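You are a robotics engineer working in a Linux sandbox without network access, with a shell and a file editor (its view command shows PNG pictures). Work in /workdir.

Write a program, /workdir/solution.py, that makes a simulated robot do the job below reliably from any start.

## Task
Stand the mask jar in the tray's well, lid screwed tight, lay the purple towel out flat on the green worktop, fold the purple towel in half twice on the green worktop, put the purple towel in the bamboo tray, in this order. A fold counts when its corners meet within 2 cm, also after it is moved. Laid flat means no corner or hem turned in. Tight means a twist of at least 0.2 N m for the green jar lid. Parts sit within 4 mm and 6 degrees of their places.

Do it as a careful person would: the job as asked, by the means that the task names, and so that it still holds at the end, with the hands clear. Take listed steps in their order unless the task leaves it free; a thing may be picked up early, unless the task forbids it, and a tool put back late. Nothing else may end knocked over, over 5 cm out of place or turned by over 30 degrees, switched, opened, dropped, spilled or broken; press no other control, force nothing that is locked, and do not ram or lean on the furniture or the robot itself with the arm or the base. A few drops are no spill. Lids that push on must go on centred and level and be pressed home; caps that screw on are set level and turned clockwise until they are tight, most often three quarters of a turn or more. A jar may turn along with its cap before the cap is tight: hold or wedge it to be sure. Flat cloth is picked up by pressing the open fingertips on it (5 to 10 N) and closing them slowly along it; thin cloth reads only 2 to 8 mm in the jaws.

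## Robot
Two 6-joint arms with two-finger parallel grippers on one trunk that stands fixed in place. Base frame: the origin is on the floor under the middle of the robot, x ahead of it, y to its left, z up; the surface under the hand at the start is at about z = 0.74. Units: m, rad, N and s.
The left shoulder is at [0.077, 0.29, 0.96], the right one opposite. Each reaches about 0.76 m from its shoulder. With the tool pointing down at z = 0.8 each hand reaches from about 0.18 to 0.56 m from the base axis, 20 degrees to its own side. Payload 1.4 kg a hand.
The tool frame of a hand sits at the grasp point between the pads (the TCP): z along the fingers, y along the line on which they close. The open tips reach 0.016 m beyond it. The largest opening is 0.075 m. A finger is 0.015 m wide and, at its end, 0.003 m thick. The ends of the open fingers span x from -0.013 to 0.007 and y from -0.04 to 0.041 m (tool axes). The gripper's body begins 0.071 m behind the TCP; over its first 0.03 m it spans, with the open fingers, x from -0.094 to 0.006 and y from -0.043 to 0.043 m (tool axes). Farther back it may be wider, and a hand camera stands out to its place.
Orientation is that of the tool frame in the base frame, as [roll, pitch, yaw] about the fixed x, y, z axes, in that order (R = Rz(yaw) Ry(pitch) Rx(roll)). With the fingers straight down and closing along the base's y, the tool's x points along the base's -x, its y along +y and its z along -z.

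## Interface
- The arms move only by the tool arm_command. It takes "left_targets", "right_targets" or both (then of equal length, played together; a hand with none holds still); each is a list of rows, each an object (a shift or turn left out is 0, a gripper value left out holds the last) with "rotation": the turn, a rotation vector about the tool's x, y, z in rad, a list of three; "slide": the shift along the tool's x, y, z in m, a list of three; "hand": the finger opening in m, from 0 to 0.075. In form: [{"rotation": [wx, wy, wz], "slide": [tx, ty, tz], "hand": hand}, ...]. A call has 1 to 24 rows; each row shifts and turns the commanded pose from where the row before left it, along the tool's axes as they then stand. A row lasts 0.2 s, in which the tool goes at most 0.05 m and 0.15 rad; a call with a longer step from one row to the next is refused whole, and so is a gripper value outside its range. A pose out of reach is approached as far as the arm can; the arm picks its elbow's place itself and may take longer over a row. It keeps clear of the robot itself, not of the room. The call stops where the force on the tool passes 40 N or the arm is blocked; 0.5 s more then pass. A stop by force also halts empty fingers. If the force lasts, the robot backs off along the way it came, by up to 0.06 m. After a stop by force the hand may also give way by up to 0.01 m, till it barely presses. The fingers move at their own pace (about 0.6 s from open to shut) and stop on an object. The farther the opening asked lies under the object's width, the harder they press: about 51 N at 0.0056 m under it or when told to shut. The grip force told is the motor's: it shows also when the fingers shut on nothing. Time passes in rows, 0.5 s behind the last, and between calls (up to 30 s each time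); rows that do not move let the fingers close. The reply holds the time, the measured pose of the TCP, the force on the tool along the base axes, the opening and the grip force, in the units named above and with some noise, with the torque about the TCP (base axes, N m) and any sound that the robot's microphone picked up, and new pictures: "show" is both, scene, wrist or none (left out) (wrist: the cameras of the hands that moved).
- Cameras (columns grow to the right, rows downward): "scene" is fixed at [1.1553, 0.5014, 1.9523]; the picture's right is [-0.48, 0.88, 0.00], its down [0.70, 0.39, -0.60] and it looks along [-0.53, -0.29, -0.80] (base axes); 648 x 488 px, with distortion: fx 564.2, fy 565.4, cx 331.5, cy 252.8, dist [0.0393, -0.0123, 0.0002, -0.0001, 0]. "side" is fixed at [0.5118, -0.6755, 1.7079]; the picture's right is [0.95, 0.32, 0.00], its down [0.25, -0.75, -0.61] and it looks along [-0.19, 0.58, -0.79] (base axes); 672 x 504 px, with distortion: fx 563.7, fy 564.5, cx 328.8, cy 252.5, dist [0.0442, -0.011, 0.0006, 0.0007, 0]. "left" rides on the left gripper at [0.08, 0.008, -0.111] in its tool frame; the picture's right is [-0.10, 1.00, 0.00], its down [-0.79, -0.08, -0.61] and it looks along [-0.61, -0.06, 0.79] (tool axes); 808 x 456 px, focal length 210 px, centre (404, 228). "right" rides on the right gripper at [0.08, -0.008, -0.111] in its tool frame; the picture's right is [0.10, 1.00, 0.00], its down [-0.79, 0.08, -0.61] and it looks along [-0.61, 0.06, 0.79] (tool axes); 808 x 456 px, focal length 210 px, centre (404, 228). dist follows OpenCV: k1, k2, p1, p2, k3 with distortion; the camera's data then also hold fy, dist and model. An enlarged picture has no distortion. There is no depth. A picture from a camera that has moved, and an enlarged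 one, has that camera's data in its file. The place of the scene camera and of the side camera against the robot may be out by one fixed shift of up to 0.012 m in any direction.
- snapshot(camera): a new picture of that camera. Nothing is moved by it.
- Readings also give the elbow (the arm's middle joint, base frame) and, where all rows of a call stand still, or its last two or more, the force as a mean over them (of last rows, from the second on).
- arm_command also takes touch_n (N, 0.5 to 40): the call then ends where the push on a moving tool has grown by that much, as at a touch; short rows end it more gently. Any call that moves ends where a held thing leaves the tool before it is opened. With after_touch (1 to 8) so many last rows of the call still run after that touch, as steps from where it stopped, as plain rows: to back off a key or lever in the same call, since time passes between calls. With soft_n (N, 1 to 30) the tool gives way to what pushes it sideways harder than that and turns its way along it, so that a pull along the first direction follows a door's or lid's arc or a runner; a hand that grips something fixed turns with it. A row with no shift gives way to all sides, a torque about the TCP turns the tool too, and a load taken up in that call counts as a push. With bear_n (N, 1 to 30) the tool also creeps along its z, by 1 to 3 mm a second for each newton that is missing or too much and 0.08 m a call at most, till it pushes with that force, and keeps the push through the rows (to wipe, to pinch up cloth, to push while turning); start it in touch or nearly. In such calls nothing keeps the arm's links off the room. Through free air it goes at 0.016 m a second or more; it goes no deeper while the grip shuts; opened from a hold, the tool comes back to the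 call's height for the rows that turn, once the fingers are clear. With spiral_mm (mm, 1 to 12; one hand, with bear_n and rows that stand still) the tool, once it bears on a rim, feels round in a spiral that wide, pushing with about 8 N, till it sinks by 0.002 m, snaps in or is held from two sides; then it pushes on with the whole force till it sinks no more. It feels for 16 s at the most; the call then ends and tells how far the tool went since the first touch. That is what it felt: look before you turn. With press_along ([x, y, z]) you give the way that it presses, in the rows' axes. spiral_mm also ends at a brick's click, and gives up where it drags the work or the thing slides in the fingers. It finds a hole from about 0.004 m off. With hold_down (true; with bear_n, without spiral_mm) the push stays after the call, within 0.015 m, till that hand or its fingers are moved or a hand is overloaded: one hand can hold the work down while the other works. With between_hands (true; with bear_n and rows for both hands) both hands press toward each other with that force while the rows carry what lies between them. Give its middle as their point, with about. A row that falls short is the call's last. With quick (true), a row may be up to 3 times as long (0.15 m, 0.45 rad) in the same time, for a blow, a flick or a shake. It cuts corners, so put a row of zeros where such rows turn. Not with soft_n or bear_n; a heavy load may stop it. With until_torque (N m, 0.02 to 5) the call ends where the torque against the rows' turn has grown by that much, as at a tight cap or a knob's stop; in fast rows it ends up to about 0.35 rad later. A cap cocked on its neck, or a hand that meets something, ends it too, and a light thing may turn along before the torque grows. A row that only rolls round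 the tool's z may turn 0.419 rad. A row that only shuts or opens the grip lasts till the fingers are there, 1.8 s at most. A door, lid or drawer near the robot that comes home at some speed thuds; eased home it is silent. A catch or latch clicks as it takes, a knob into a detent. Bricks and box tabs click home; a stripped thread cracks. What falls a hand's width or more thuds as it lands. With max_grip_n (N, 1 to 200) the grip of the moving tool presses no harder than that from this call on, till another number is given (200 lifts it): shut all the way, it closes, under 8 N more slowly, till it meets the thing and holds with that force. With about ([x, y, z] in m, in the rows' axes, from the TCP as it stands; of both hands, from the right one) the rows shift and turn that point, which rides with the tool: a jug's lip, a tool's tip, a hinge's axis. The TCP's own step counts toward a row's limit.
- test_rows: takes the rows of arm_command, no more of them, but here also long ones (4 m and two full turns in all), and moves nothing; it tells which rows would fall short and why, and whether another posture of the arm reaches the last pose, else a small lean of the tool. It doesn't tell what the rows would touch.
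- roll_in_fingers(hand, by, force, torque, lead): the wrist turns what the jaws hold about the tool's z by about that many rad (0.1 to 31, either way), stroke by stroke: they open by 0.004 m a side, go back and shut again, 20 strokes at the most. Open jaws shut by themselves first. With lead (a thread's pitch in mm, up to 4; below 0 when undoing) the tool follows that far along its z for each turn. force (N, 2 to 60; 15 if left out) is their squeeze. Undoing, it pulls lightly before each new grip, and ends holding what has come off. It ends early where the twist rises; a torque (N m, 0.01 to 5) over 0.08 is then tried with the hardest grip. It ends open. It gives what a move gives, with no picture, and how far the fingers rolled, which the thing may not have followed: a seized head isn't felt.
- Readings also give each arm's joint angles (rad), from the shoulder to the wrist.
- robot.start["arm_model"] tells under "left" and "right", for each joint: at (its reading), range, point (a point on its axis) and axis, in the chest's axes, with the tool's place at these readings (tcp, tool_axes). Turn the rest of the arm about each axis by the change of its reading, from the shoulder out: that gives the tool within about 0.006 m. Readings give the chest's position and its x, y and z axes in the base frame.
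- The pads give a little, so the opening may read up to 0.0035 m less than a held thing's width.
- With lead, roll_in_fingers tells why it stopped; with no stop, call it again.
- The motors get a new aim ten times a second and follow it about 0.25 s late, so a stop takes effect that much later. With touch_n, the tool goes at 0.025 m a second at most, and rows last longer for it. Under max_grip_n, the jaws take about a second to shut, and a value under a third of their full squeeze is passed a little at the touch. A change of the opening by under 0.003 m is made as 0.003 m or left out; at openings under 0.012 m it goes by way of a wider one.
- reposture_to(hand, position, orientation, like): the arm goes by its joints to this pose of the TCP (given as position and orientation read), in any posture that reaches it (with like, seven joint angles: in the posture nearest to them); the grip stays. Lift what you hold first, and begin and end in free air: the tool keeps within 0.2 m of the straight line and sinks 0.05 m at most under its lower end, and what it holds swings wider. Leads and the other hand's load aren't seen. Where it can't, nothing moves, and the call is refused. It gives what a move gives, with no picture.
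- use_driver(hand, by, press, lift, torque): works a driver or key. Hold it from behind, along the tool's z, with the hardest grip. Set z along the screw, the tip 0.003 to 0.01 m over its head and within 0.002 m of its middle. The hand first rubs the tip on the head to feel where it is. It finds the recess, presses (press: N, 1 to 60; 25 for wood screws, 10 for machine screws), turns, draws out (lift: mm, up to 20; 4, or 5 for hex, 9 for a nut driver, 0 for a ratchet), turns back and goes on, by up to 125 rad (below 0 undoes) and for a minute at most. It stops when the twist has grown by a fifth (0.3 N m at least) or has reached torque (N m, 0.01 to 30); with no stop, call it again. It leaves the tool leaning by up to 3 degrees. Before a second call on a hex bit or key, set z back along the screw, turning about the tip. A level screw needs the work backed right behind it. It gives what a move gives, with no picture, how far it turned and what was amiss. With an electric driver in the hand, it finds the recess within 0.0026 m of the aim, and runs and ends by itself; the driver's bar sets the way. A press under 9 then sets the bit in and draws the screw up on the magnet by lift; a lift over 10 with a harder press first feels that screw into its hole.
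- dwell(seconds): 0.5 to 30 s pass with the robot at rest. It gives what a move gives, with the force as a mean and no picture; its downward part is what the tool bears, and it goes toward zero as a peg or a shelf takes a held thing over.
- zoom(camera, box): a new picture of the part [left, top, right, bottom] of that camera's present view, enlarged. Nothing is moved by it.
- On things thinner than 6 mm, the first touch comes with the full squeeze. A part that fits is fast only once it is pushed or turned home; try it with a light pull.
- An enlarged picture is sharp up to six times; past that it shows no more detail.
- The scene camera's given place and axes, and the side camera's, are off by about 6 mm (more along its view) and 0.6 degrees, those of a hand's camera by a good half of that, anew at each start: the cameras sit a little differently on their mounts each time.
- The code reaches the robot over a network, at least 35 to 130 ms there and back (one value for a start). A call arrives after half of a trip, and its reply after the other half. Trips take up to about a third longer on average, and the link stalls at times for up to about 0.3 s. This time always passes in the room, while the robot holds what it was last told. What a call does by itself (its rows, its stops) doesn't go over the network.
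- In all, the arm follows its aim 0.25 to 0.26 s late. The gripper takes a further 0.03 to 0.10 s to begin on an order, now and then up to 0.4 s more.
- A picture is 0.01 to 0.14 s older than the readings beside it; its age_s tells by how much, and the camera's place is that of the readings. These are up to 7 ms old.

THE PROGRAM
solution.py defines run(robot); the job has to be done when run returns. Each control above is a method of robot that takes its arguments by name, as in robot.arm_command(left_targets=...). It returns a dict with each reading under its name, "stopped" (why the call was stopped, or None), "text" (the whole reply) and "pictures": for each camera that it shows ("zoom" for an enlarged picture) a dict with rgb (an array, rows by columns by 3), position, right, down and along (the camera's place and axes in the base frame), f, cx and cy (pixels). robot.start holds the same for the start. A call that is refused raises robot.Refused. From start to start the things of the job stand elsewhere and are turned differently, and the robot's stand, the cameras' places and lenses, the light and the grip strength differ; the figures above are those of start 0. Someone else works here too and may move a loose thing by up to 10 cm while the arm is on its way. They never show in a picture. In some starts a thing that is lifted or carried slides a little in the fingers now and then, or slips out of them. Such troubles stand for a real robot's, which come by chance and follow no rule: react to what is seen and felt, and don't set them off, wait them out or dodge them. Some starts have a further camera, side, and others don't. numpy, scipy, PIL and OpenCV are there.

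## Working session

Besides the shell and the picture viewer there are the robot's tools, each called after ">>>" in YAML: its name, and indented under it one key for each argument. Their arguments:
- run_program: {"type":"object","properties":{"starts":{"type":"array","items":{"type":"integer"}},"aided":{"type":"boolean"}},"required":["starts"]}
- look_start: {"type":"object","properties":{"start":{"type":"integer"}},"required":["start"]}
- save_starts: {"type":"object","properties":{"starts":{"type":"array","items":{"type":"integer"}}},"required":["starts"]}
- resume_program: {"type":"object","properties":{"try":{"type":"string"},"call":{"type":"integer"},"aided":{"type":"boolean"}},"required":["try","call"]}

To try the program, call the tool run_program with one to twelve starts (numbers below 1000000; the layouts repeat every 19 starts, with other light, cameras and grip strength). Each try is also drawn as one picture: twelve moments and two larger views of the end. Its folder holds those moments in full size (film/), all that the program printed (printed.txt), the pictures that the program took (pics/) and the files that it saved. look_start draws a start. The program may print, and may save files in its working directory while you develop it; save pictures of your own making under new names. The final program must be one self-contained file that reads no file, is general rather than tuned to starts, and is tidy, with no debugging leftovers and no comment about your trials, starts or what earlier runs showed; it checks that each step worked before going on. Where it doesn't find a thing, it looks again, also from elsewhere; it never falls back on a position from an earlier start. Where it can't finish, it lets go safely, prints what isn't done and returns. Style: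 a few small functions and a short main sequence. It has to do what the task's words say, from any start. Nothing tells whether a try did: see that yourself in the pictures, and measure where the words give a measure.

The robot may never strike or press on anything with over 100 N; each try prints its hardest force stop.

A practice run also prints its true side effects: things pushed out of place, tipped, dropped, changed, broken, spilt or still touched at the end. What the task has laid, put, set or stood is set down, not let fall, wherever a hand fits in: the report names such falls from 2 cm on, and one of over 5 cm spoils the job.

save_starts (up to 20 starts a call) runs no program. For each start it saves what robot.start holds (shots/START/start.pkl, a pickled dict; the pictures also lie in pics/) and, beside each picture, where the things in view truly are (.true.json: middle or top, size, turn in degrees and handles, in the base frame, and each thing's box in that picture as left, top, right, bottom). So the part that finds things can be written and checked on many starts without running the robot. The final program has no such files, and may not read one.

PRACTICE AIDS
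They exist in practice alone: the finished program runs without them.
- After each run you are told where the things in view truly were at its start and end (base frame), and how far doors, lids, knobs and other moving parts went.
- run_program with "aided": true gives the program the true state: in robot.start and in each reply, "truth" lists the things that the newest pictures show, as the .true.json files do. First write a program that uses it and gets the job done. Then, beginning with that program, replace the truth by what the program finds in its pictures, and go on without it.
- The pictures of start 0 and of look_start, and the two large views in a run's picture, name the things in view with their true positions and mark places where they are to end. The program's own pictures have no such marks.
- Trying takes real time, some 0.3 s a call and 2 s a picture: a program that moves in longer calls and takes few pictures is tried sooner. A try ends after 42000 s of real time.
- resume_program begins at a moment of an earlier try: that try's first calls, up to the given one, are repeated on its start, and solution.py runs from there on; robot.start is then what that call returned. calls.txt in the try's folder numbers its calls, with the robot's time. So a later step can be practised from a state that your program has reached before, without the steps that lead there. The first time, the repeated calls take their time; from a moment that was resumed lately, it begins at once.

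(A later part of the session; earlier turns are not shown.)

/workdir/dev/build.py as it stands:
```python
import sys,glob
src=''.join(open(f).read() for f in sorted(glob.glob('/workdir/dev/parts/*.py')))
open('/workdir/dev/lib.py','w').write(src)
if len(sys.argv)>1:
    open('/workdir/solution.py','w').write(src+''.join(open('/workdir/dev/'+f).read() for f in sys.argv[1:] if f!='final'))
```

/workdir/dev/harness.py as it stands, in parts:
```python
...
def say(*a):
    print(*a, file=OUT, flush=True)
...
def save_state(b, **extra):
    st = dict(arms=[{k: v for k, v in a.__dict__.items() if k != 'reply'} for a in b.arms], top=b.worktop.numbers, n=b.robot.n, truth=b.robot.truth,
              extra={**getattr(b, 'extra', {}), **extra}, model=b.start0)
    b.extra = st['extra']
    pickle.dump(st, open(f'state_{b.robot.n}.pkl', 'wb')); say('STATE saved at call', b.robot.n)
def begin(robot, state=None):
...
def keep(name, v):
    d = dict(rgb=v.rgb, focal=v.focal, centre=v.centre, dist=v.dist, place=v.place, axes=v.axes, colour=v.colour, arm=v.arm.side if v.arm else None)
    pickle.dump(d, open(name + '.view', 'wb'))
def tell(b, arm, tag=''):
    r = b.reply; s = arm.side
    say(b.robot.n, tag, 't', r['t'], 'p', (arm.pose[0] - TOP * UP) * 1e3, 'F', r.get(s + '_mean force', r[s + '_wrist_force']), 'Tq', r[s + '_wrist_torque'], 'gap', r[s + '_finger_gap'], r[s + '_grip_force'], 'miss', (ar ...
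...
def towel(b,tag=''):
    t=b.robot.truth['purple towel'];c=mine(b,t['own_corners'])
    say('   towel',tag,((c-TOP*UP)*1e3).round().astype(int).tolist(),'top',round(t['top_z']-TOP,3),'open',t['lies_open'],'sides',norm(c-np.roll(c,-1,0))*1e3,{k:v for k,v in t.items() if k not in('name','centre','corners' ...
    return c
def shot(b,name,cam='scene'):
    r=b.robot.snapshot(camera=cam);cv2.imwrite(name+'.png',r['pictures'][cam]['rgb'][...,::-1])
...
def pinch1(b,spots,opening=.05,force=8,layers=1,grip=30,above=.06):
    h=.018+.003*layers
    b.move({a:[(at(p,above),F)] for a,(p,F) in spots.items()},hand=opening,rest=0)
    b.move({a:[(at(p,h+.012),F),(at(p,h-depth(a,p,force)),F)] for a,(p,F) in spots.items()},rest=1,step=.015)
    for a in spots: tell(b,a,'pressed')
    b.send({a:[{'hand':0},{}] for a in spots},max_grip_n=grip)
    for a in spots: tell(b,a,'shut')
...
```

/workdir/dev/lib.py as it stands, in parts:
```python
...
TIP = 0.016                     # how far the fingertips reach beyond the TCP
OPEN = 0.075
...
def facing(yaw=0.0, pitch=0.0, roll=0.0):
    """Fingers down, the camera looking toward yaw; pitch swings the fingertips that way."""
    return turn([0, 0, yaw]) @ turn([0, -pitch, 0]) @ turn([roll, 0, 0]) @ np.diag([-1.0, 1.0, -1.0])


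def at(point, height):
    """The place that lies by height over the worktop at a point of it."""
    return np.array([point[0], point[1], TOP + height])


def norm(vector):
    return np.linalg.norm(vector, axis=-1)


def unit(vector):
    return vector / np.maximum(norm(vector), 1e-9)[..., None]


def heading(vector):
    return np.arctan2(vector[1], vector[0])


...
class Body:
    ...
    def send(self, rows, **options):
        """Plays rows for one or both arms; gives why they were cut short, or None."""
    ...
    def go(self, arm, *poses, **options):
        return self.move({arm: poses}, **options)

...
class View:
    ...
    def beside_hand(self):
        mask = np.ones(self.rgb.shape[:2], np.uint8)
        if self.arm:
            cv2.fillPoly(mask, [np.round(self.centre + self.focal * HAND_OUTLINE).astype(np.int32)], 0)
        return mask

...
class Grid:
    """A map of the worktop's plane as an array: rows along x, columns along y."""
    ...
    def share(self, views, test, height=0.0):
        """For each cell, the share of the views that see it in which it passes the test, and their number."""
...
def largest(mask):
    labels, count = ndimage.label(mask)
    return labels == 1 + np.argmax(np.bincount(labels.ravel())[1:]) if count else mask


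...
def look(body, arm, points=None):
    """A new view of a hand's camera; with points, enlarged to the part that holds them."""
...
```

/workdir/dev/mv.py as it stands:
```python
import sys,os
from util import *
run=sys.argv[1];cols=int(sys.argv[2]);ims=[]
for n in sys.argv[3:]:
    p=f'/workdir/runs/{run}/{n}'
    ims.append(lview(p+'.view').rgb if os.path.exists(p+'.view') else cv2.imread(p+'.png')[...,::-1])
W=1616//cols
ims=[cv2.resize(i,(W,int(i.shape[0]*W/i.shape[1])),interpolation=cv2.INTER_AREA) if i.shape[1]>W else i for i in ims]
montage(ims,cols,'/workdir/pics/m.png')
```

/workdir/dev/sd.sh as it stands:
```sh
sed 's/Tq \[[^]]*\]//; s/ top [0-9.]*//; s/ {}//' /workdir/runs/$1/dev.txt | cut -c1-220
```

```bash
cd /workdir; ls runs runs/018_start13; sh dev/sd.sh 018_start13; cd dev; python3 mv.py 018_start13 3 f1c s1 s2
```

```text
runs:
002_start3
003_start0
003_start1
003_start2
003_start9
004_start14
004_start5
005_start13
006_start13
007_start13
008_start13
009_start13
010_start13
011_start13
012_start13
013_start13
014_start13
015_start13
016_start13
017_start13
018_start13

runs/018_start13:
calls.txt
dev.txt
f1a.png
f1b.png
f1c.png
film
film.png
p.view
pics
printed.txt
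s0.png
s1.png
s2.png
solution.py
state_71.pkl
   towel  [[275, -181, 3], [548, -189, 4], [558, 237, 9], [290, 256, 3]] open 0.99 sides [273.1 426.1 268.7 437.2]
61 pressed t 99.0 p [527.3 224.3  20.4] F [-2.9, 0.5, 9.6]  gap 0.045 0.0 miss [ 2.6  1.6 27.4]
61 pressed t 99.0 p [ 517.6 -173.7   19.7] F [-3.3, -0.7, 8.6]  gap 0.0453 0.1 miss [ 2.5  1.4 26.2]
62 shut t 102.2 p [529.8 225.3  20.4] F [-1.26, -0.04, 8.47]  gap 0.0043 33.4 miss [ 5.1  2.6 27.4]
62 shut t 102.2 p [ 519.5 -174.4   20. ] F [-3.28, -0.65, 8.34]  gap 0.0043 32.2 miss [ 4.3  0.7 26.5]
   towel  [[444, -189, 3], [332, -196, 97], [328, 236, 98], [433, 244, 10]] open 0.51 sides [146.4 432.  137.2 433.2]
   towel  [[448, -188, 3], [417, -189, 9], [404, 241, 4], [443, 238, 10]] open 0.52 sides [ 31.6 430.3  39.6 426.1]
67  t 111.7 p [388.4 230.4  22.7] F [-3.3, 0.2, 9.5]  gap 0.0043 31.4 miss [ 3.7 -2.5 10.8]
67  t 111.7 p [ 397.4 -174.4   23.5] F [-2.9, 1.5, 5.4]  gap 0.0043 32.5 miss [ 1.2  3.6 11.6]
68  t 113.8 p [414.5 231.5  22.7] F [-2.8, -1.3, 7.1]  gap 0.0698 1.0 miss [-4.3 -1.5 10.7]
68  t 113.8 p [ 423.1 -176.9   22.1] F [-1.0, 2.8, 4.1]  gap 0.0698 0.9 miss [-7.2  1.1  9.9]
   towel FOLD1 [[454, -188, 3], [445, -187, 10], [424, 242, 9], [439, 239, 9]] open 0.52 sides [ 11.4 429.6  15.3 427.3]
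STATE saved at call 71
73 pressed t 122.9 p [ 384.7 -139.6   22.4] F [-2.2, -0.9, 9.0]  gap 0.0744 0.1 miss [ 3.   0.9 17.6]
74 shut t 126.5 p [ 385.2 -137.    22.8] F [-1.0, -0.35, 8.64]  gap 0.0139 27.0 miss [ 3.5  3.4 18.1]
   towel  [[446, -169, 4], [433, -173, 10], [427, 219, 11], [440, 224, 9]] open 0.47 sides [ 14.9 392.1  14.1 393.1]
   towel  [[354, -52, 381], [341, -43, 389], [395, -60, 73], [362, -34, 47]] open 0.08 sides [ 17.7 321.   49.4 334.6]
```

View /workdir/pics/m.png

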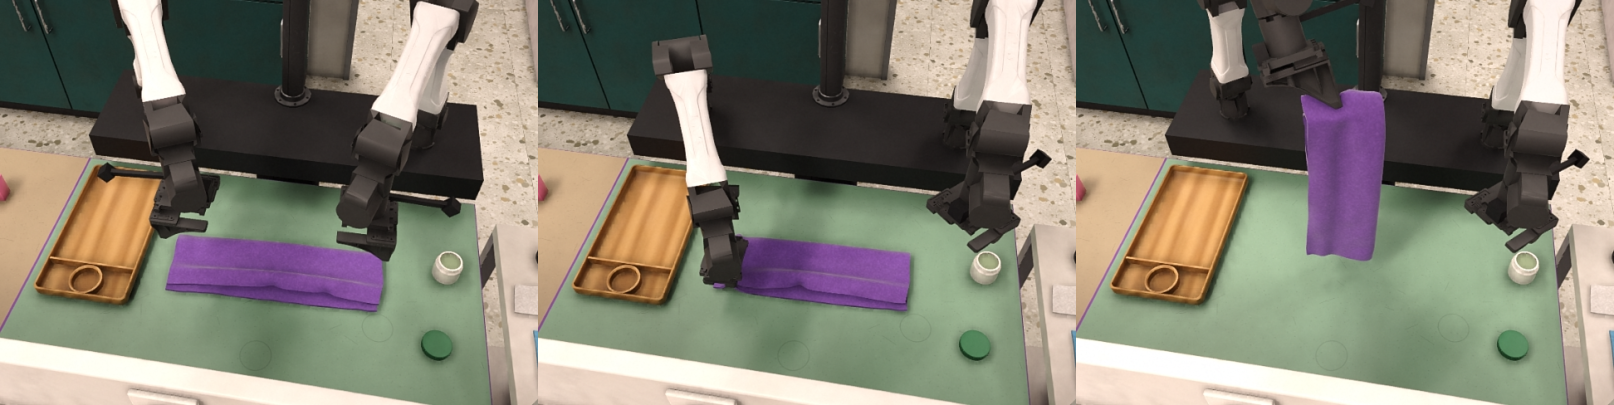

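```bash
cd /workdir/dev; cat > exp18.py <<'E'
def run(robot):
    b=begin(robot,'/workdir/runs/018_start13/state_71.pkl');L,R=b.arms
    shot(b,'s0');c=towel(b)
    b.go(R,(at([.33,-.25],.2),facing(.3)))
    e=(c[2,:2]+c[3,:2])/2;P=e+[-.062,-.047]
    pinch1(b,{L:(P,facing())},opening=.075,layers=2,force=10);shot(b,'s1');towel(b)
    x=.36;F=facing()
    b.go(L,(at(P,.05),F),(at([x,.1],.22),F),(at([x,.14],.39),F),step=.03,rest=2);shot(b,'s2');towel(b)
    b.go(L,(at([x,.24],.39),F),step=.03,rest=2);shot(b,'s3');towel(b);tell(b,L)
    b.go(L,(at([x,.15],.34),F),(at([x,-.04],.18),F),step=.03,rest=1);shot(b,'s4');c=towel(b);keep('q',look(b,L))
    free=(c[0,:2]+c[1,:2])/2
    say('free',free*1e3)
    def fin(*path,**k): return b.go(L,*[(at([free[0]-.062,free[1]-dy],h),F) for dy,h in path],**k)
    fin((.17,.14),(.11,.075),step=.025);shot(b,'s5');towel(b);keep('r',look(b,L))
    fin((.08,.04),(.08,.018),step=.02);shot(b,'s6');towel(b);tell(b,L)
    fin((.043,.018),step=.006,hand=(.009,.075));tell(b,L)
    fin((.043,.07),(.0,.18));shot(b,'s7');towel(b,'FOLD2');keep('t',look(b,L))
    save_state(b)
E
python3 build.py harness.py exp18.py
```

```text
(no output)
```

>>> resume_program:
  try: "018_start13"
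  call: 71
  aided: true

```text
start 13: the program ran to its end; ended at 147 s after 22 calls; force stops 0; side effects: none; picture: runs/019_start13/film.png
truly, at the start (base frame, m): mask jar middle [0.328, 0.376, 0.764], turned -78.0 degrees; green jar lid middle [0.495, 0.354, 0.747], turned 57.0 degrees; purple towel middle [0.368, 0.01, 0.766], its own corners [[0.296, -0.061, 0.743], [0.461, -0.083, 0.743], [0.45, 0.109, 0.743], [0.284, -0.035, 0.769]], 26% lying open; green worktop top [0.435, -0.012, 0.74], turned -90.0 degrees; tray top [0.301, -0.348, 0.745], turned -90.0 degrees; compact lid middle [0.305, 0.57, 0.814], turned to -0.0 degrees (shut 0.0, open 115.0); blush compact middle [0.305, 0.57, 0.805], turned -90.0 degrees; tester wipe middle [0.404, 0.517, 0.804], its own corners [[0.373, 0.55, 0.803], [0.375, 0.49, 0.803], [0.435, 0.484, 0.803], [0.433, 0.544, 0.803]], 100% lying open; stray mascara middle [0.395, 0.63, 0.86], turned 0.0 degrees; tester brush middle [0.338, 0.687, 0.808], turned 86.0 degrees; bamboo tray middle [0.337, -0.348, 0.753], turned -90.0 degrees; tester brush middle [0.338, 0.727, 0.808], turned 86.0 degrees; glass cloth middle [0.538, 0.588, 0.803], its own corners [[0.459, 0.66, 0.804], [0.467, 0.512, 0.803], [0.614, 0.517, 0.803], [0.606, 0.665, 0.803]], 100% lying open
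truly, at the end (base frame, m): mask jar middle [0.328, 0.376, 0.764], turned -78.0 degrees; green jar lid middle [0.495, 0.354, 0.747], turned 57.0 degrees; purple towel middle [0.396, 0.072, 0.756], its own corners [[0.454, 0.198, 0.743], [0.486, 0.138, 0.743], [0.474, 0.124, 0.749], [0.461, 0.101, 0.748]], 29% lying open; green worktop top [0.435, -0.012, 0.74], turned -90.0 degrees; tray top [0.301, -0.348, 0.745], turned -90.0 degrees; bamboo tray middle [0.337, -0.348, 0.753], turned -90.0 degrees; tester wipe middle [0.404, 0.517, 0.804], its own corners [[0.373, 0.55, 0.803], [0.375, 0.49, 0.803], [0.435, 0.484, 0.803], [0.433, 0.544, 0.803]], 100% lying open; pink scent flask middle [0.275, -0.633, 0.774], turned -85.0 degrees; compact lid middle [0.305, 0.57, 0.814], turned to -0.0 degrees (shut 0.0, open 115.0); blush compact middle [0.305, 0.57, 0.805], turned -90.0 degrees; atomiser pump middle [0.425, -0.653, 0.782], turned -90.0 degrees
truly, parts that move: compact lid turns from 0 (shut) to 115 (open) degrees: -0 at the start, -0 to -0 on the way, -0 at the end
```

```bash
cd /workdir; sh dev/sd.sh 019_start13; cd dev; python3 mv.py 019_start13 3 s2 s3 s4 s5 s6 s7
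```

```text
   towel  [[454, -188, 3], [445, -187, 10], [424, 242, 9], [439, 239, 9]] open 0.52 sides [ 11.4 429.6  15.3 427.3]
75 pressed t 124.4 p [371.1 192.9  23.6] F [-1.7, 2.3, 7.9]  gap 0.0747 0.1 miss [ 1.9 -0.6 16.2]
76 shut t 128.2 p [370.9 189.8  23.9] F [-0.45, 0.59, 8.67]  gap 0.0109 28.1 miss [ 1.7 -3.7 16.5]
   towel  [[455, -157, 3], [447, -154, 10], [426, 221, 9], [434, 219, 3]] open 0.45 sides [ 11.  375.6  10.2 376.6]
   towel  [[488, 142, 35], [503, 130, 54], [419, 165, 373], [425, 164, 361]] open 0.09 sides [ 27.  331.7  13.5 332.8]
   towel  [[491, 220, 43], [513, 218, 64], [418, 262, 383], [423, 264, 372]] open 0.1 sides [ 30.5 335.7  12.2 338.8]
81  t 134.2 p [358.6 238.9 387.4] F [3.37, -1.09, 3.13]  gap 0.0105 27.0 miss [-1.4 -1.1 -2.7]
   towel  [[455, 190, 3], [486, 132, 3], [421, -16, 155], [424, -13, 143]] open 0.3 sides [ 65.8 221.9  12.7 248.5]
free [470.2 161. ]
   towel  [[455, 190, 3], [486, 133, 3], [467, 73, 46], [469, 74, 32]] open 0.3 sides [ 64.9  76.2  14.2 120.4]
   towel  [[454, 190, 3], [485, 132, 3], [469, 105, 15], [462, 93, 9]] open 0.29 sides [65.8 33.6 15.1 97.5]
89  t 142.1 p [417.8  73.7  35.8] F [0.6, -0.1, 6.3]  gap 0.0105 27.3 miss [ 9.7 -7.2 17.8]
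90  t 144.4 p [415.9 103.3  29.2] F [1.9, -3.4, 5.0]  gap 0.075 0.1 miss [  7.8 -14.7  11.2]
   towel FOLD2 [[450, 197, 3], [482, 137, 3], [470, 123, 9], [457, 100, 8]] open 0.29 sides [68.  19.4 26.4 97.4]
STATE saved at call 93
```

View /workdir/pics/m.png

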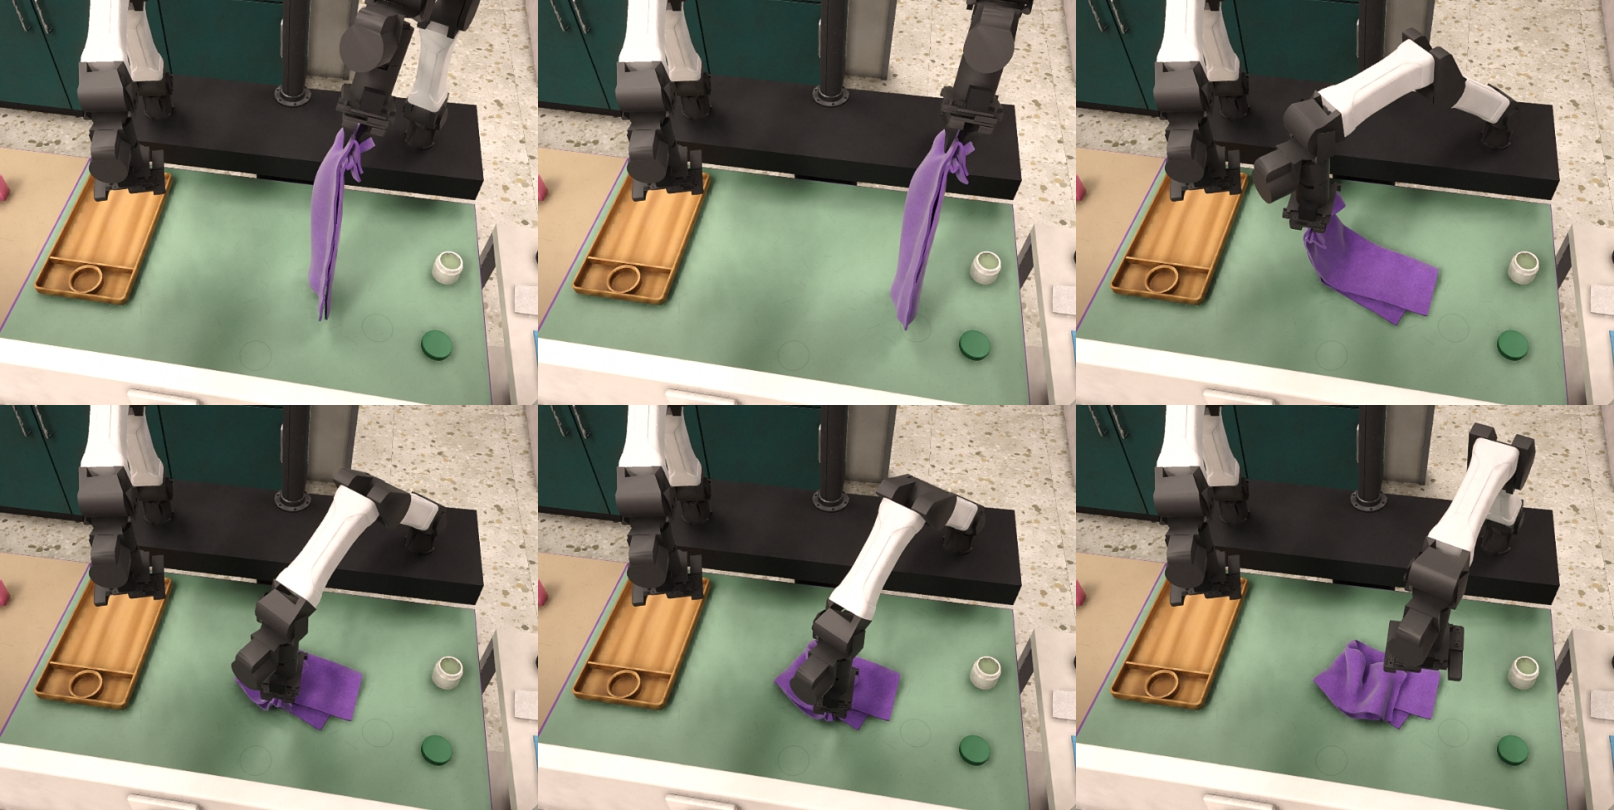

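```bash
cd /workdir/dev; cat >> harness.py <<'E'
def spread(c): return max(norm(c[i]-c[j]) for i in range(4) for j in range(i))*1e3
E
cat > exp19.py <<'E'
def run(robot):
    b=begin(robot,'/workdir/runs/018_start13/state_71.pkl');L,R=b.arms
    shot(b,'s0');c=towel(b)
    P=c[:,:2].mean(0)+[-.055,0];F=facing()
    pinch1(b,{R:(P,F)},opening=.075,layers=2,force=10);shot(b,'s1');towel(b)
    def go(*path,**k): return b.go(R,*[(at([.36,P[1]+dy],h),facing(0,0,r)) for dy,h,r in path],**k)
    go((0,.05,0),(0,.12,0),step=.02);shot(b,'s2');towel(b)
    go((0,.235,0),step=.02,rest=3);shot(b,'s3');towel(b);tell(b,R)
    go((0,.215,0),(-.06,.17,0),(-.12,.11,.2),step=.02);shot(b,'s4');towel(b)
    go((-.2,.05,.4),(-.23,.035,.5),step=.02);shot(b,'s5');towel(b)
    go((-.24,.05,.5),step=.005,hand=(.012,.05))
    go((-.28,.1,.3),(-.25,.2,0));shot(b,'s6');say(spread(towel(b,'FOLD2')))
    save_state(b)
E
python3 build.py harness.py exp19.py
```

```text
(no output)
```

>>> resume_program:
  try: "018_start13"
  call: 71
  aided: true

```text
start 13: the program ran to its end; ended at 141 s after 16 calls; force stops 0; side effects: none; picture: runs/020_start13/film.png
truly, at the start (base frame, m): mask jar middle [0.328, 0.376, 0.764], turned -78.0 degrees; green jar lid middle [0.495, 0.354, 0.747], turned 57.0 degrees; purple towel middle [0.368, 0.01, 0.766], its own corners [[0.296, -0.061, 0.743], [0.461, -0.083, 0.743], [0.45, 0.109, 0.743], [0.284, -0.035, 0.769]], 26% lying open; green worktop top [0.435, -0.012, 0.74], turned -90.0 degrees; tray top [0.301, -0.348, 0.745], turned -90.0 degrees; compact lid middle [0.305, 0.57, 0.814], turned to -0.0 degrees (shut 0.0, open 115.0); blush compact middle [0.305, 0.57, 0.805], turned -90.0 degrees; tester wipe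 middle [0.404, 0.517, 0.804], its own corners [[0.373, 0.55, 0.803], [0.375, 0.49, 0.803], [0.435, 0.484, 0.803], [0.433, 0.544, 0.803]], 100% lying open; stray mascara middle [0.395, 0.63, 0.86], turned 0.0 degrees; tester brush middle [0.338, 0.687, 0.808], turned 86.0 degrees; bamboo tray middle [0.337, -0.348, 0.753], turned -90.0 degrees; tester brush middle [0.338, 0.727, 0.808], turned 86.0 degrees; glass cloth middle [0.538, 0.588, 0.803], its own corners [[0.459, 0.66, 0.804], [0.467, 0.512, 0.803], [0.614, 0.517, 0.803], [0.606, 0.665, 0.803]], 100% lying open
truly, at the end (base frame, m): mask jar middle [0.328, 0.376, 0.764], turned -78.0 degrees; green jar lid middle [0.495, 0.354, 0.747], turned 57.0 degrees; purple towel middle [0.373, -0.117, 0.753], its own corners [[0.461, -0.034, 0.743], [0.451, -0.053, 0.743], [0.461, -0.029, 0.756], [0.467, -0.024, 0.75]], 27% lying open; green worktop top [0.435, -0.012, 0.74], turned -90.0 degrees; tray top [0.301, -0.348, 0.745], turned -90.0 degrees; bamboo tray middle [0.337, -0.348, 0.753], turned -90.0 degrees; tester wipe middle [0.404, 0.517, 0.804], its own corners [[0.373, 0.55, 0.803], [0.375, 0.49, 0.803], [0.435, 0.484, 0.803], [0.433, 0.544, 0.803]], 100% lying open; compact lid middle [0.305, 0.57, 0.814], turned to -0.0 degrees (shut 0.0, open 115.0); blush compact middle [0.305, 0.57, 0.805], turned -90.0 degrees; stray mascara middle [0.395, 0.63, 0.86], turned 0.0 degrees; glass cloth middle [0.538, 0.588, 0.803], its own corners [[0.459, 0.66, 0.804], [0.467, 0.512, 0.803], [0.614, 0.517, 0.803], [0.606, 0.665, 0.803]], 100% lying open; tester brush middle [0.338, 0.687, 0.808], turned 86.0 degrees; tester brush middle [0.338, 0.727, 0.808], turned 86.0 degrees
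truly, parts that move: compact lid turns from 0 (shut) to 115 (open) degrees: -0 at the start, -0 to -0 on the way, -0 at the end
```

```bash
cd /workdir; sh dev/sd.sh 020_start13; cd dev; python3 mv.py 020_start13 3 s1 s2 s3 s4 s5 s6
```

```text
   towel  [[454, -188, 3], [445, -187, 10], [424, 242, 9], [439, 239, 9]] open 0.52 sides [ 11.4 429.6  15.3 427.3]
74 pressed t 123.0 p [389.4  27.7  22.6] F [-1.9, -2.1, 10.1]  gap 0.0744 0.1 miss [ 4.   1.  31.3]
75 shut t 126.8 p [390.2  31.3  22.9] F [-0.7, -1.01, 9.79]  gap 0.0093 29.8 miss [ 4.9  4.6 31.7]
   towel  [[464, -145, 3], [455, -144, 9], [439, 209, 11], [450, 213, 9]] open 0.45 sides [ 10.9 353.4  11.9 358.4]
   towel  [[466, -92, 3], [457, -93, 10], [446, 150, 12], [457, 150, 9]] open 0.36 sides [ 11.4 243.3  11.4 242.3]
   towel  [[457, 26, 36], [453, 17, 47], [454, 58, 48], [456, 51, 39]] open 0.09 sides [14.8 41.  11.6 25.2]
80  t 131.9 p [359.7  23.9 227.7] F [0.95, 0.79, -0.76]  gap 0.0093 28.8 miss [-0.3 -2.5 -7.5]
   towel  [[445, 14, 3], [434, -7, 3], [446, 29, 11], [450, 27, 7]] open 0.19 sides [23.7 38.8  6.  14.5]
   towel  [[456, -36, 3], [446, -54, 3], [456, -31, 16], [462, -26, 10]] open 0.25 sides [20.6 28.2  9.8 13.6]
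   towel FOLD2 [[456, -35, 3], [446, -54, 3], [456, -30, 16], [462, -25, 10]] open 0.27 sides [21.5 29.1  9.8 13.6]
33.852621759621506
STATE saved at call 87
```

View /workdir/pics/m.png

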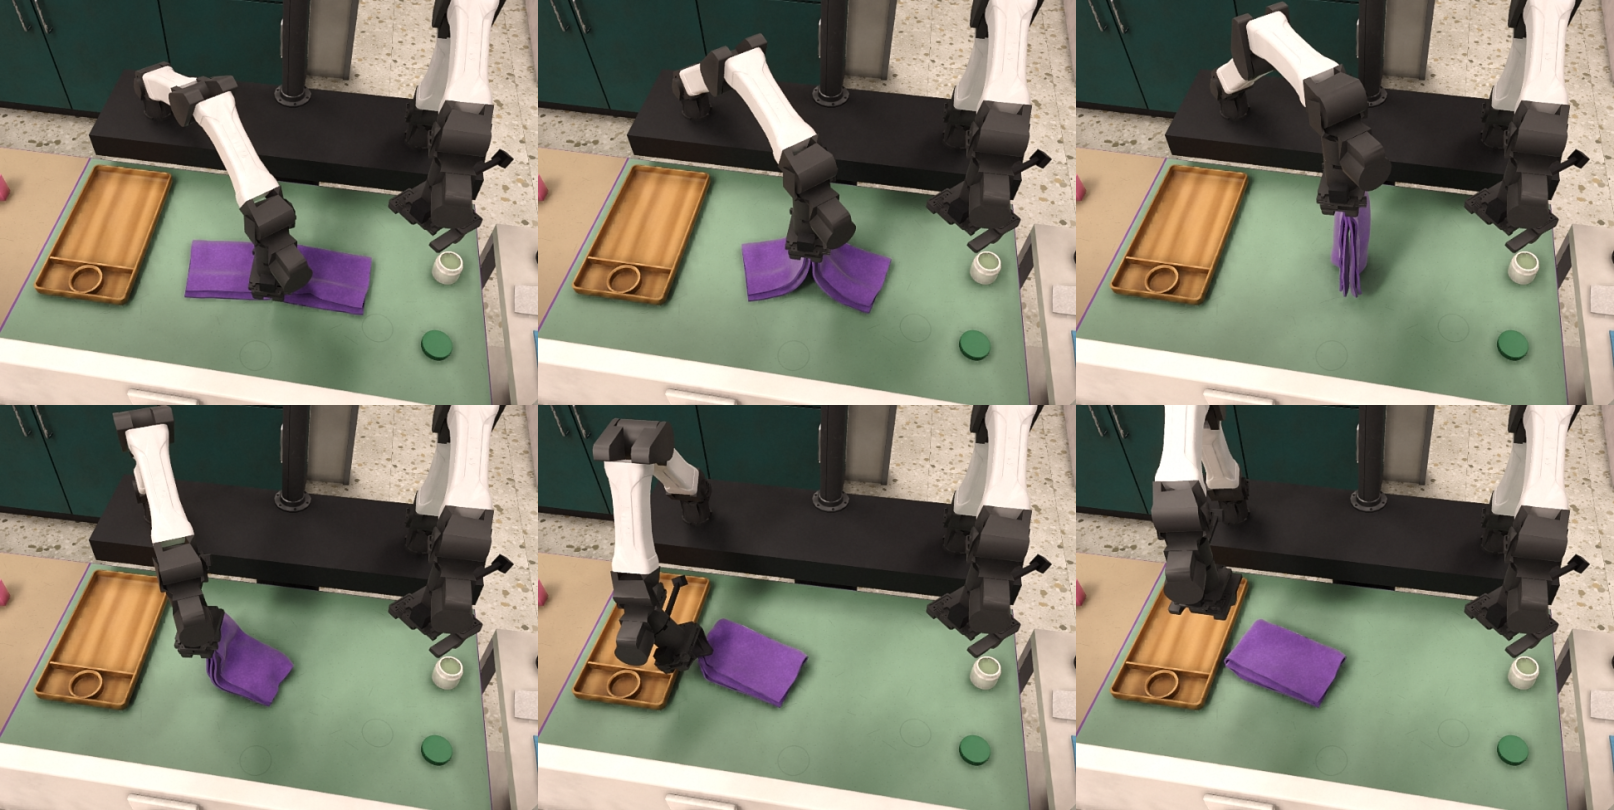

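```bash
cd /workdir/dev; cat > exp20.py <<'E'
def run(robot):
    b=begin(robot,'/workdir/runs/020_start13/state_87.pkl');L,R=b.arms
    shot(b,'s0');c=towel(b)
    P=c[:,:2].mean(0)+[-.05,-.058];F=facing(-.2)
    pinch1(b,{R:(P,F)},opening=.075,layers=4,force=12);shot(b,'s1');towel(b);keep('p',look(b,R))
    def go(*path,**k): return b.go(R,*[(at([x,y],h),facing(yaw,0,r)) for x,y,h,yaw,r in path],**k)
    go((*P,.06,-.2,0),(.38,-.14,.12,-.2,0),step=.02);shot(b,'s2');towel(b)
    go((.36,-.16,.24,-.2,0),step=.02,rest=3);shot(b,'s3');towel(b);tell(b,R)
    Y=-np.pi/2
    go((.25,-.345,.24,Y,0),step=.02,rest=3);shot(b,'s4');towel(b)
    go((.22,-.345,.2,Y,0),(.29,-.345,.13,Y,0),(.35,-.345,.06,Y,0),(.365,-.345,.035,Y,0),step=.02);shot(b,'s5');towel(b)
    go((.365,-.345,.025,Y,0),step=.005);tell(b,R)
    go((.365,-.345,.025,Y,0),step=.005,hand=.075,rest=4);tell(b,R)
    go((.365,-.345,.1,Y,0),(.36,-.2,.2,Y,0));shot(b,'s6');say(spread(towel(b,'TRAY')))
E
python3 build.py harness.py exp20.py
```

```text
(no output)
```

>>> resume_program:
  try: "020_start13"
  call: 87
  aided: true

```text
start 13: the program ran to its end; ended at 169 s after 18 calls; force stops 0; side effects: none; picture: runs/021_start13/film.png
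truly, at the start (base frame, m): mask jar middle [0.328, 0.376, 0.764], turned -78.0 degrees; green jar lid middle [0.495, 0.354, 0.747], turned 57.0 degrees; purple towel middle [0.368, 0.01, 0.766], its own corners [[0.296, -0.061, 0.743], [0.461, -0.083, 0.743], [0.45, 0.109, 0.743], [0.284, -0.035, 0.769]], 26% lying open; green worktop top [0.435, -0.012, 0.74], turned -90.0 degrees; tray top [0.301, -0.348, 0.745], turned -90.0 degrees; compact lid middle [0.305, 0.57, 0.814], turned to -0.0 degrees (shut 0.0, open 115.0); blush compact middle [0.305, 0.57, 0.805], turned -90.0 degrees; tester wipe middle [0.404, 0.517, 0.804], its own corners [[0.373, 0.55, 0.803], [0.375, 0.49, 0.803], [0.435, 0.484, 0.803], [0.433, 0.544, 0.803]], 100% lying open; stray mascara middle [0.395, 0.63, 0.86], turned 0.0 degrees; tester brush middle [0.338, 0.687, 0.808], turned 86.0 degrees; bamboo tray middle [0.337, -0.348, 0.753], turned -90.0 degrees; tester brush middle [0.338, 0.727, 0.808], turned 86.0 degrees; glass cloth middle [0.538, 0.588, 0.803], its own corners [[0.459, 0.66, 0.804], [0.467, 0.512, 0.803], [0.614, 0.517, 0.803], [0.606, 0.665, 0.803]], 100% lying open
truly, at the end (base frame, m): mask jar middle [0.328, 0.376, 0.764], turned -78.0 degrees; green jar lid middle [0.495, 0.354, 0.747], turned 57.0 degrees; purple towel middle [0.322, -0.318, 0.766], its own corners [[0.318, -0.376, 0.748], [0.314, -0.375, 0.753], [0.409, -0.371, 0.748], [0.334, -0.383, 0.748]], 20% lying open; green worktop top [0.435, -0.012, 0.74], turned -90.0 degrees; tray top [0.3, -0.348, 0.745], turned -90.0 degrees; tester wipe middle [0.404, 0.517, 0.804], its own corners [[0.373, 0.55, 0.803], [0.375, 0.49, 0.803], [0.435, 0.484, 0.803], [0.433, 0.544, 0.803]], 100% lying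 open; bamboo tray middle [0.337, -0.348, 0.753], turned -90.0 degrees; compact lid middle [0.305, 0.57, 0.814], turned to -0.0 degrees (shut 0.0, open 115.0); blush compact middle [0.305, 0.57, 0.805], turned -90.0 degrees; stray mascara middle [0.395, 0.63, 0.86], turned 0.0 degrees; glass cloth middle [0.538, 0.588, 0.803], its own corners [[0.459, 0.66, 0.804], [0.467, 0.512, 0.803], [0.614, 0.517, 0.803], [0.606, 0.665, 0.803]], 100% lying open; tester brush middle [0.338, 0.687, 0.808], turned 86.0 degrees; tester brush middle [0.338, 0.727, 0.808], turned 86.0 degrees
truly, parts that move: compact lid turns from 0 (shut) to 115 (open) degrees: -0 at the start, -0 to -0 on the way, -0 at the end
```

```bash
cd /workdir; sh dev/sd.sh 021_start13; cd dev; python3 mv.py 021_start13 3 s1 s2 s3 s4 s5 s6
```

```text
   towel  [[456, -35, 3], [446, -54, 3], [456, -30, 16], [462, -25, 10]] open 0.27 sides [21.5 29.1  9.8 13.6]
90 pressed t 144.7 p [409.5 -95.8  28.3] F [-2.8, -2.1, 11.3]  gap 0.0747 0.0 miss [ 4.2 -2.  27.6]
91 shut t 148.4 p [410.3 -94.2  28.3] F [-1.2, -1.51, 11.17]  gap 0.0136 26.0 miss [ 5.  -0.4 27.6]
   towel  [[456, -55, 3], [444, -72, 2], [449, -61, 36], [460, -48, 18]] open 0.23 sides [20.8 36.1 24.8 17. ]
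   towel  [[421, -125, 46], [420, -134, 53], [426, -108, 64], [424, -112, 51]] open 0.16 sides [11.4 28.9 13.7 14.2]
   towel  [[399, -145, 164], [398, -155, 171], [404, -129, 182], [401, -133, 168]] open 0.12 sides [12.2 28.9 14.9 12.8]
97  t 153.5 p [ 361.  -158.5  236.6] F [-0.18, 0.41, -1.4]  gap 0.013 26.8 miss [ 0.9  1.5 -3.5]
   towel  [[266, -378, 167], [255, -377, 170], [288, -378, 186], [280, -376, 169]] open 0.12 sides [11.4 36.7 18.9 14.3]
   towel  [[337, -379, 11], [332, -375, 13], [400, -374, 8], [353, -383, 8]] open 0.19 sides [ 6.7 68.2 47.9 16.8]
102  t 164.1 p [ 366.4 -341.8   40.3] F [-0.9, -0.5, 10.1]  gap 0.0121 27.6 miss [ 1.5  3.2 15.2]
103  t 166.1 p [ 388.4 -343.6   41.7] F [0.88, 0.48, 10.02]  gap 0.0744 0.0 miss [23.4  1.5 17.3]
   towel TRAY [[313, -377, 8], [309, -376, 13], [404, -372, 8], [329, -384, 8]] open 0.2 sides [ 6.5 95.2 76.  17.5]
95.21554494934111
```

View /workdir/pics/m.png

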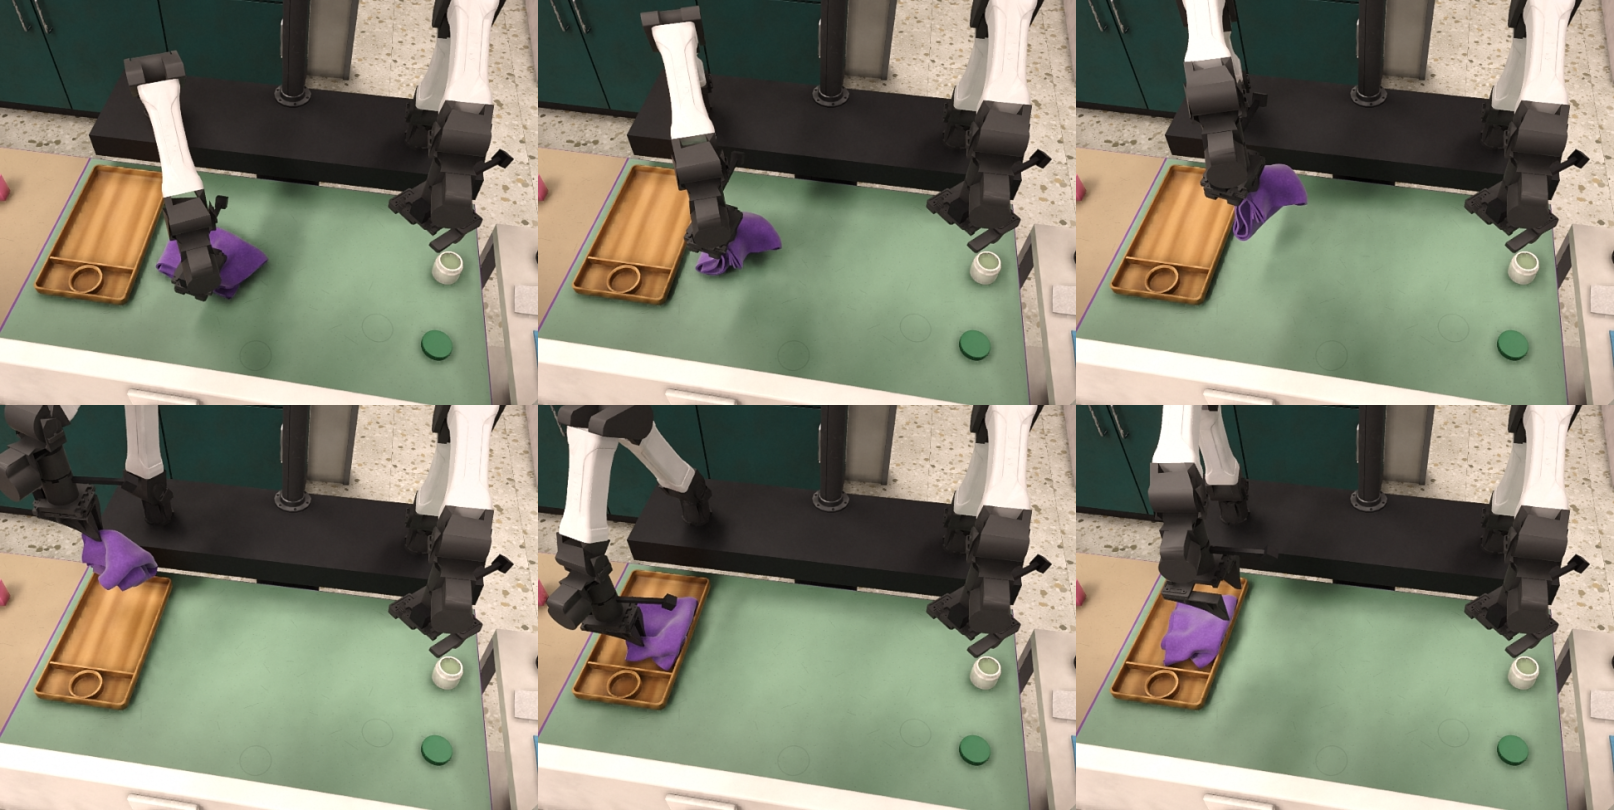

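```bash
cd /workdir/dev; cat >> harness.py <<'E'
def purple(v): return norm(v.tint-[-.54,-.78])<.35
def rect_of(b,views,h=.008):
    g=Grid();m=largest(g.share(views,lambda v:purple(v)&(v.beside_hand()>0),h)[0]>.3)
    r=cv2.minAreaRect((g.points[m]*1e3).astype(np.float32));p=cv2.boxPoints(r)/1e3
    say('rect',(p*1e3).round().tolist());return p
def scoop_pose(arm,point,way,tilt,h,opening=OPEN,flip=1):
    F=facing(heading(way)-flip*np.pi/2,0,flip*tilt)
    low=-np.sign(F[2,1])
    return at(point,h)-F@[0,low*(opening/2+.003),TIP],F
E
cat > exp21.py <<'E'
def run(robot):
    b=begin(robot,'/workdir/runs/020_start13/state_87.pkl');L,R=b.arms
    b.go(R,(at([.36,-.2],.2),facing(0.2)),rest=2)
    shot(b,'s0');c=towel(b);p=rect_of(b,[look(b,R)])
    b.go(R,(at([.3,-.33],.2),facing(0)))
    e=p[np.argsort(p[:,1])[2:]].mean(0);way=unit(p.mean(0)-e);say(e,heading(way))
    T=1.1
    S=lambda d,h,t=T:scoop_pose(L,e+d*way,way,t,h,flip=-1)
    b.go(L,S(-.04,.08),S(-.035,.02),hand=OPEN,rest=2);tell(b,L)
    b.go(L,S(-.03,-.012),step=.01,rest=2);tell(b,L);shot(b,'s1');keep('p1',look(b,L))
    b.go(L,S(.05,-.012),step=.008,rest=2);tell(b,L);shot(b,'s2');towel(b);keep('p2',look(b,L))
    b.send({L:[{'hand':0},{}]},max_grip_n=30);tell(b,L);shot(b,'s3');towel(b);keep('p3',look(b,L))
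    b.go(L,S(.08,.1,.7),S(.12,.2,0.3),step=.02,rest=3);tell(b,L);shot(b,'s4');towel(b)
E
python3 build.py harness.py exp21.py
```

```text
(no output)
```

>>> resume_program:
  try: "020_start13"
  call: 87
  aided: true

```text
start 13: the program ran to its end; ended at 161 s after 16 calls; force stops 0; side effects: fa towel is still touched; picture: runs/022_start13/film.png
truly, at the start (base frame, m): mask jar middle [0.328, 0.376, 0.764], turned -78.0 degrees; green jar lid middle [0.495, 0.354, 0.747], turned 57.0 degrees; purple towel middle [0.368, 0.01, 0.766], its own corners [[0.296, -0.061, 0.743], [0.461, -0.083, 0.743], [0.45, 0.109, 0.743], [0.284, -0.035, 0.769]], 26% lying open; green worktop top [0.435, -0.012, 0.74], turned -90.0 degrees; tray top [0.301, -0.348, 0.745], turned -90.0 degrees; compact lid middle [0.305, 0.57, 0.814], turned to -0.0 degrees (shut 0.0, open 115.0); blush compact middle [0.305, 0.57, 0.805], turned -90.0 degrees; tester wipe middle [0.404, 0.517, 0.804], its own corners [[0.373, 0.55, 0.803], [0.375, 0.49, 0.803], [0.435, 0.484, 0.803], [0.433, 0.544, 0.803]], 100% lying open; stray mascara middle [0.395, 0.63, 0.86], turned 0.0 degrees; tester brush middle [0.338, 0.687, 0.808], turned 86.0 degrees; bamboo tray middle [0.337, -0.348, 0.753], turned -90.0 degrees; tester brush middle [0.338, 0.727, 0.808], turned 86.0 degrees; glass cloth middle [0.538, 0.588, 0.803], its own corners [[0.459, 0.66, 0.804], [0.467, 0.512, 0.803], [0.614, 0.517, 0.803], [0.606, 0.665, 0.803]], 100% lying open
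truly, at the end (base frame, m): mask jar middle [0.328, 0.376, 0.764], turned -78.0 degrees; green jar lid middle [0.495, 0.354, 0.747], turned 57.0 degrees; purple towel middle [0.37, -0.136, 0.812], its own corners [[0.457, -0.032, 0.743], [0.453, -0.052, 0.743], [0.427, -0.137, 0.979], [0.42, -0.111, 0.937]], 23% lying open; green worktop top [0.435, -0.012, 0.74], turned -90.0 degrees; tray top [0.301, -0.348, 0.745], turned -90.0 degrees; bamboo tray middle [0.337, -0.348, 0.753], turned -90.0 degrees; pink scent flask middle [0.275, -0.633, 0.774], turned -85.0 degrees; atomiser pump middle [0.425, -0.653, 0.782], turned -90.0 degrees; purple scent flask middle [0.291, -0.703, 0.774], turned -87.0 degrees; atomiser pump middle [0.425, -0.703, 0.782], turned -90.0 degrees; pump holder middle [0.425, -0.703, 0.769], turned -90.0 degrees; polish shaker plug middle [0.792, -0.04, 1.04], turned 90.0 degrees
truly, parts that move: compact lid turns from 0 (shut) to 115 (open) degrees: -0 at the start, -0 to -0 on the way, -0 at the end
```

```bash
cd /workdir; sh dev/sd.sh 022_start13; cd dev; python3 mv.py 022_start13 3 s1 s2 s4 p1 p2 p3
```

```text
   towel  [[456, -35, 3], [446, -54, 3], [456, -30, 16], [462, -25, 10]] open 0.27 sides [21.5 29.1  9.8 13.6]
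rect [[270.0, -205.0], [407.0, -242.0], [473.0, 3.0], [337.0, 40.0]]
[0.4 0. ] -1.8356137
92  t 147.9 p [415.2  53.2  66.1] F [-0.28, 0.47, 1.07]  gap 0.0747 0.1 miss [2.3 2.2 2.8]
93  t 149.7 p [415.2  48.5  46.5] F [-2.3, 2.03, 4.47]  gap 0.0747 0.0 miss [ 3.6  2.3 15.1]
96  t 152.8 p [402.2 -31.2  47.1] F [1.2, 4.02, 4.21]  gap 0.0747 0.0 miss [11.6 -0.2 15.7]
   towel  [[450, -35, 3], [446, -54, 3], [453, -29, 16], [453, -24, 7]] open 0.26 sides [19.4 29.  10.3 12.1]
99  t 156.8 p [394.4 -30.6  33. ] F [0.3, 0.45, 0.91]  gap 0.0062 45.2 miss [3.7 0.4 1.6]
   towel  [[451, -33, 3], [448, -54, 3], [455, -32, 36], [442, -26, 6]] open 0.26 sides [21.2 40.3 33.2 11.8]
102  t 160.6 p [ 365.5 -127.1  223.8] F [-1.03, 1.52, -1.22]  gap 0.0062 44.4 miss [ 0.9  0.2 -3.5]
   towel  [[452, -33, 3], [448, -53, 3], [422, -138, 239], [415, -112, 197]] open 0.23 sides [ 20.4 252.2  49.9 212.7]
```

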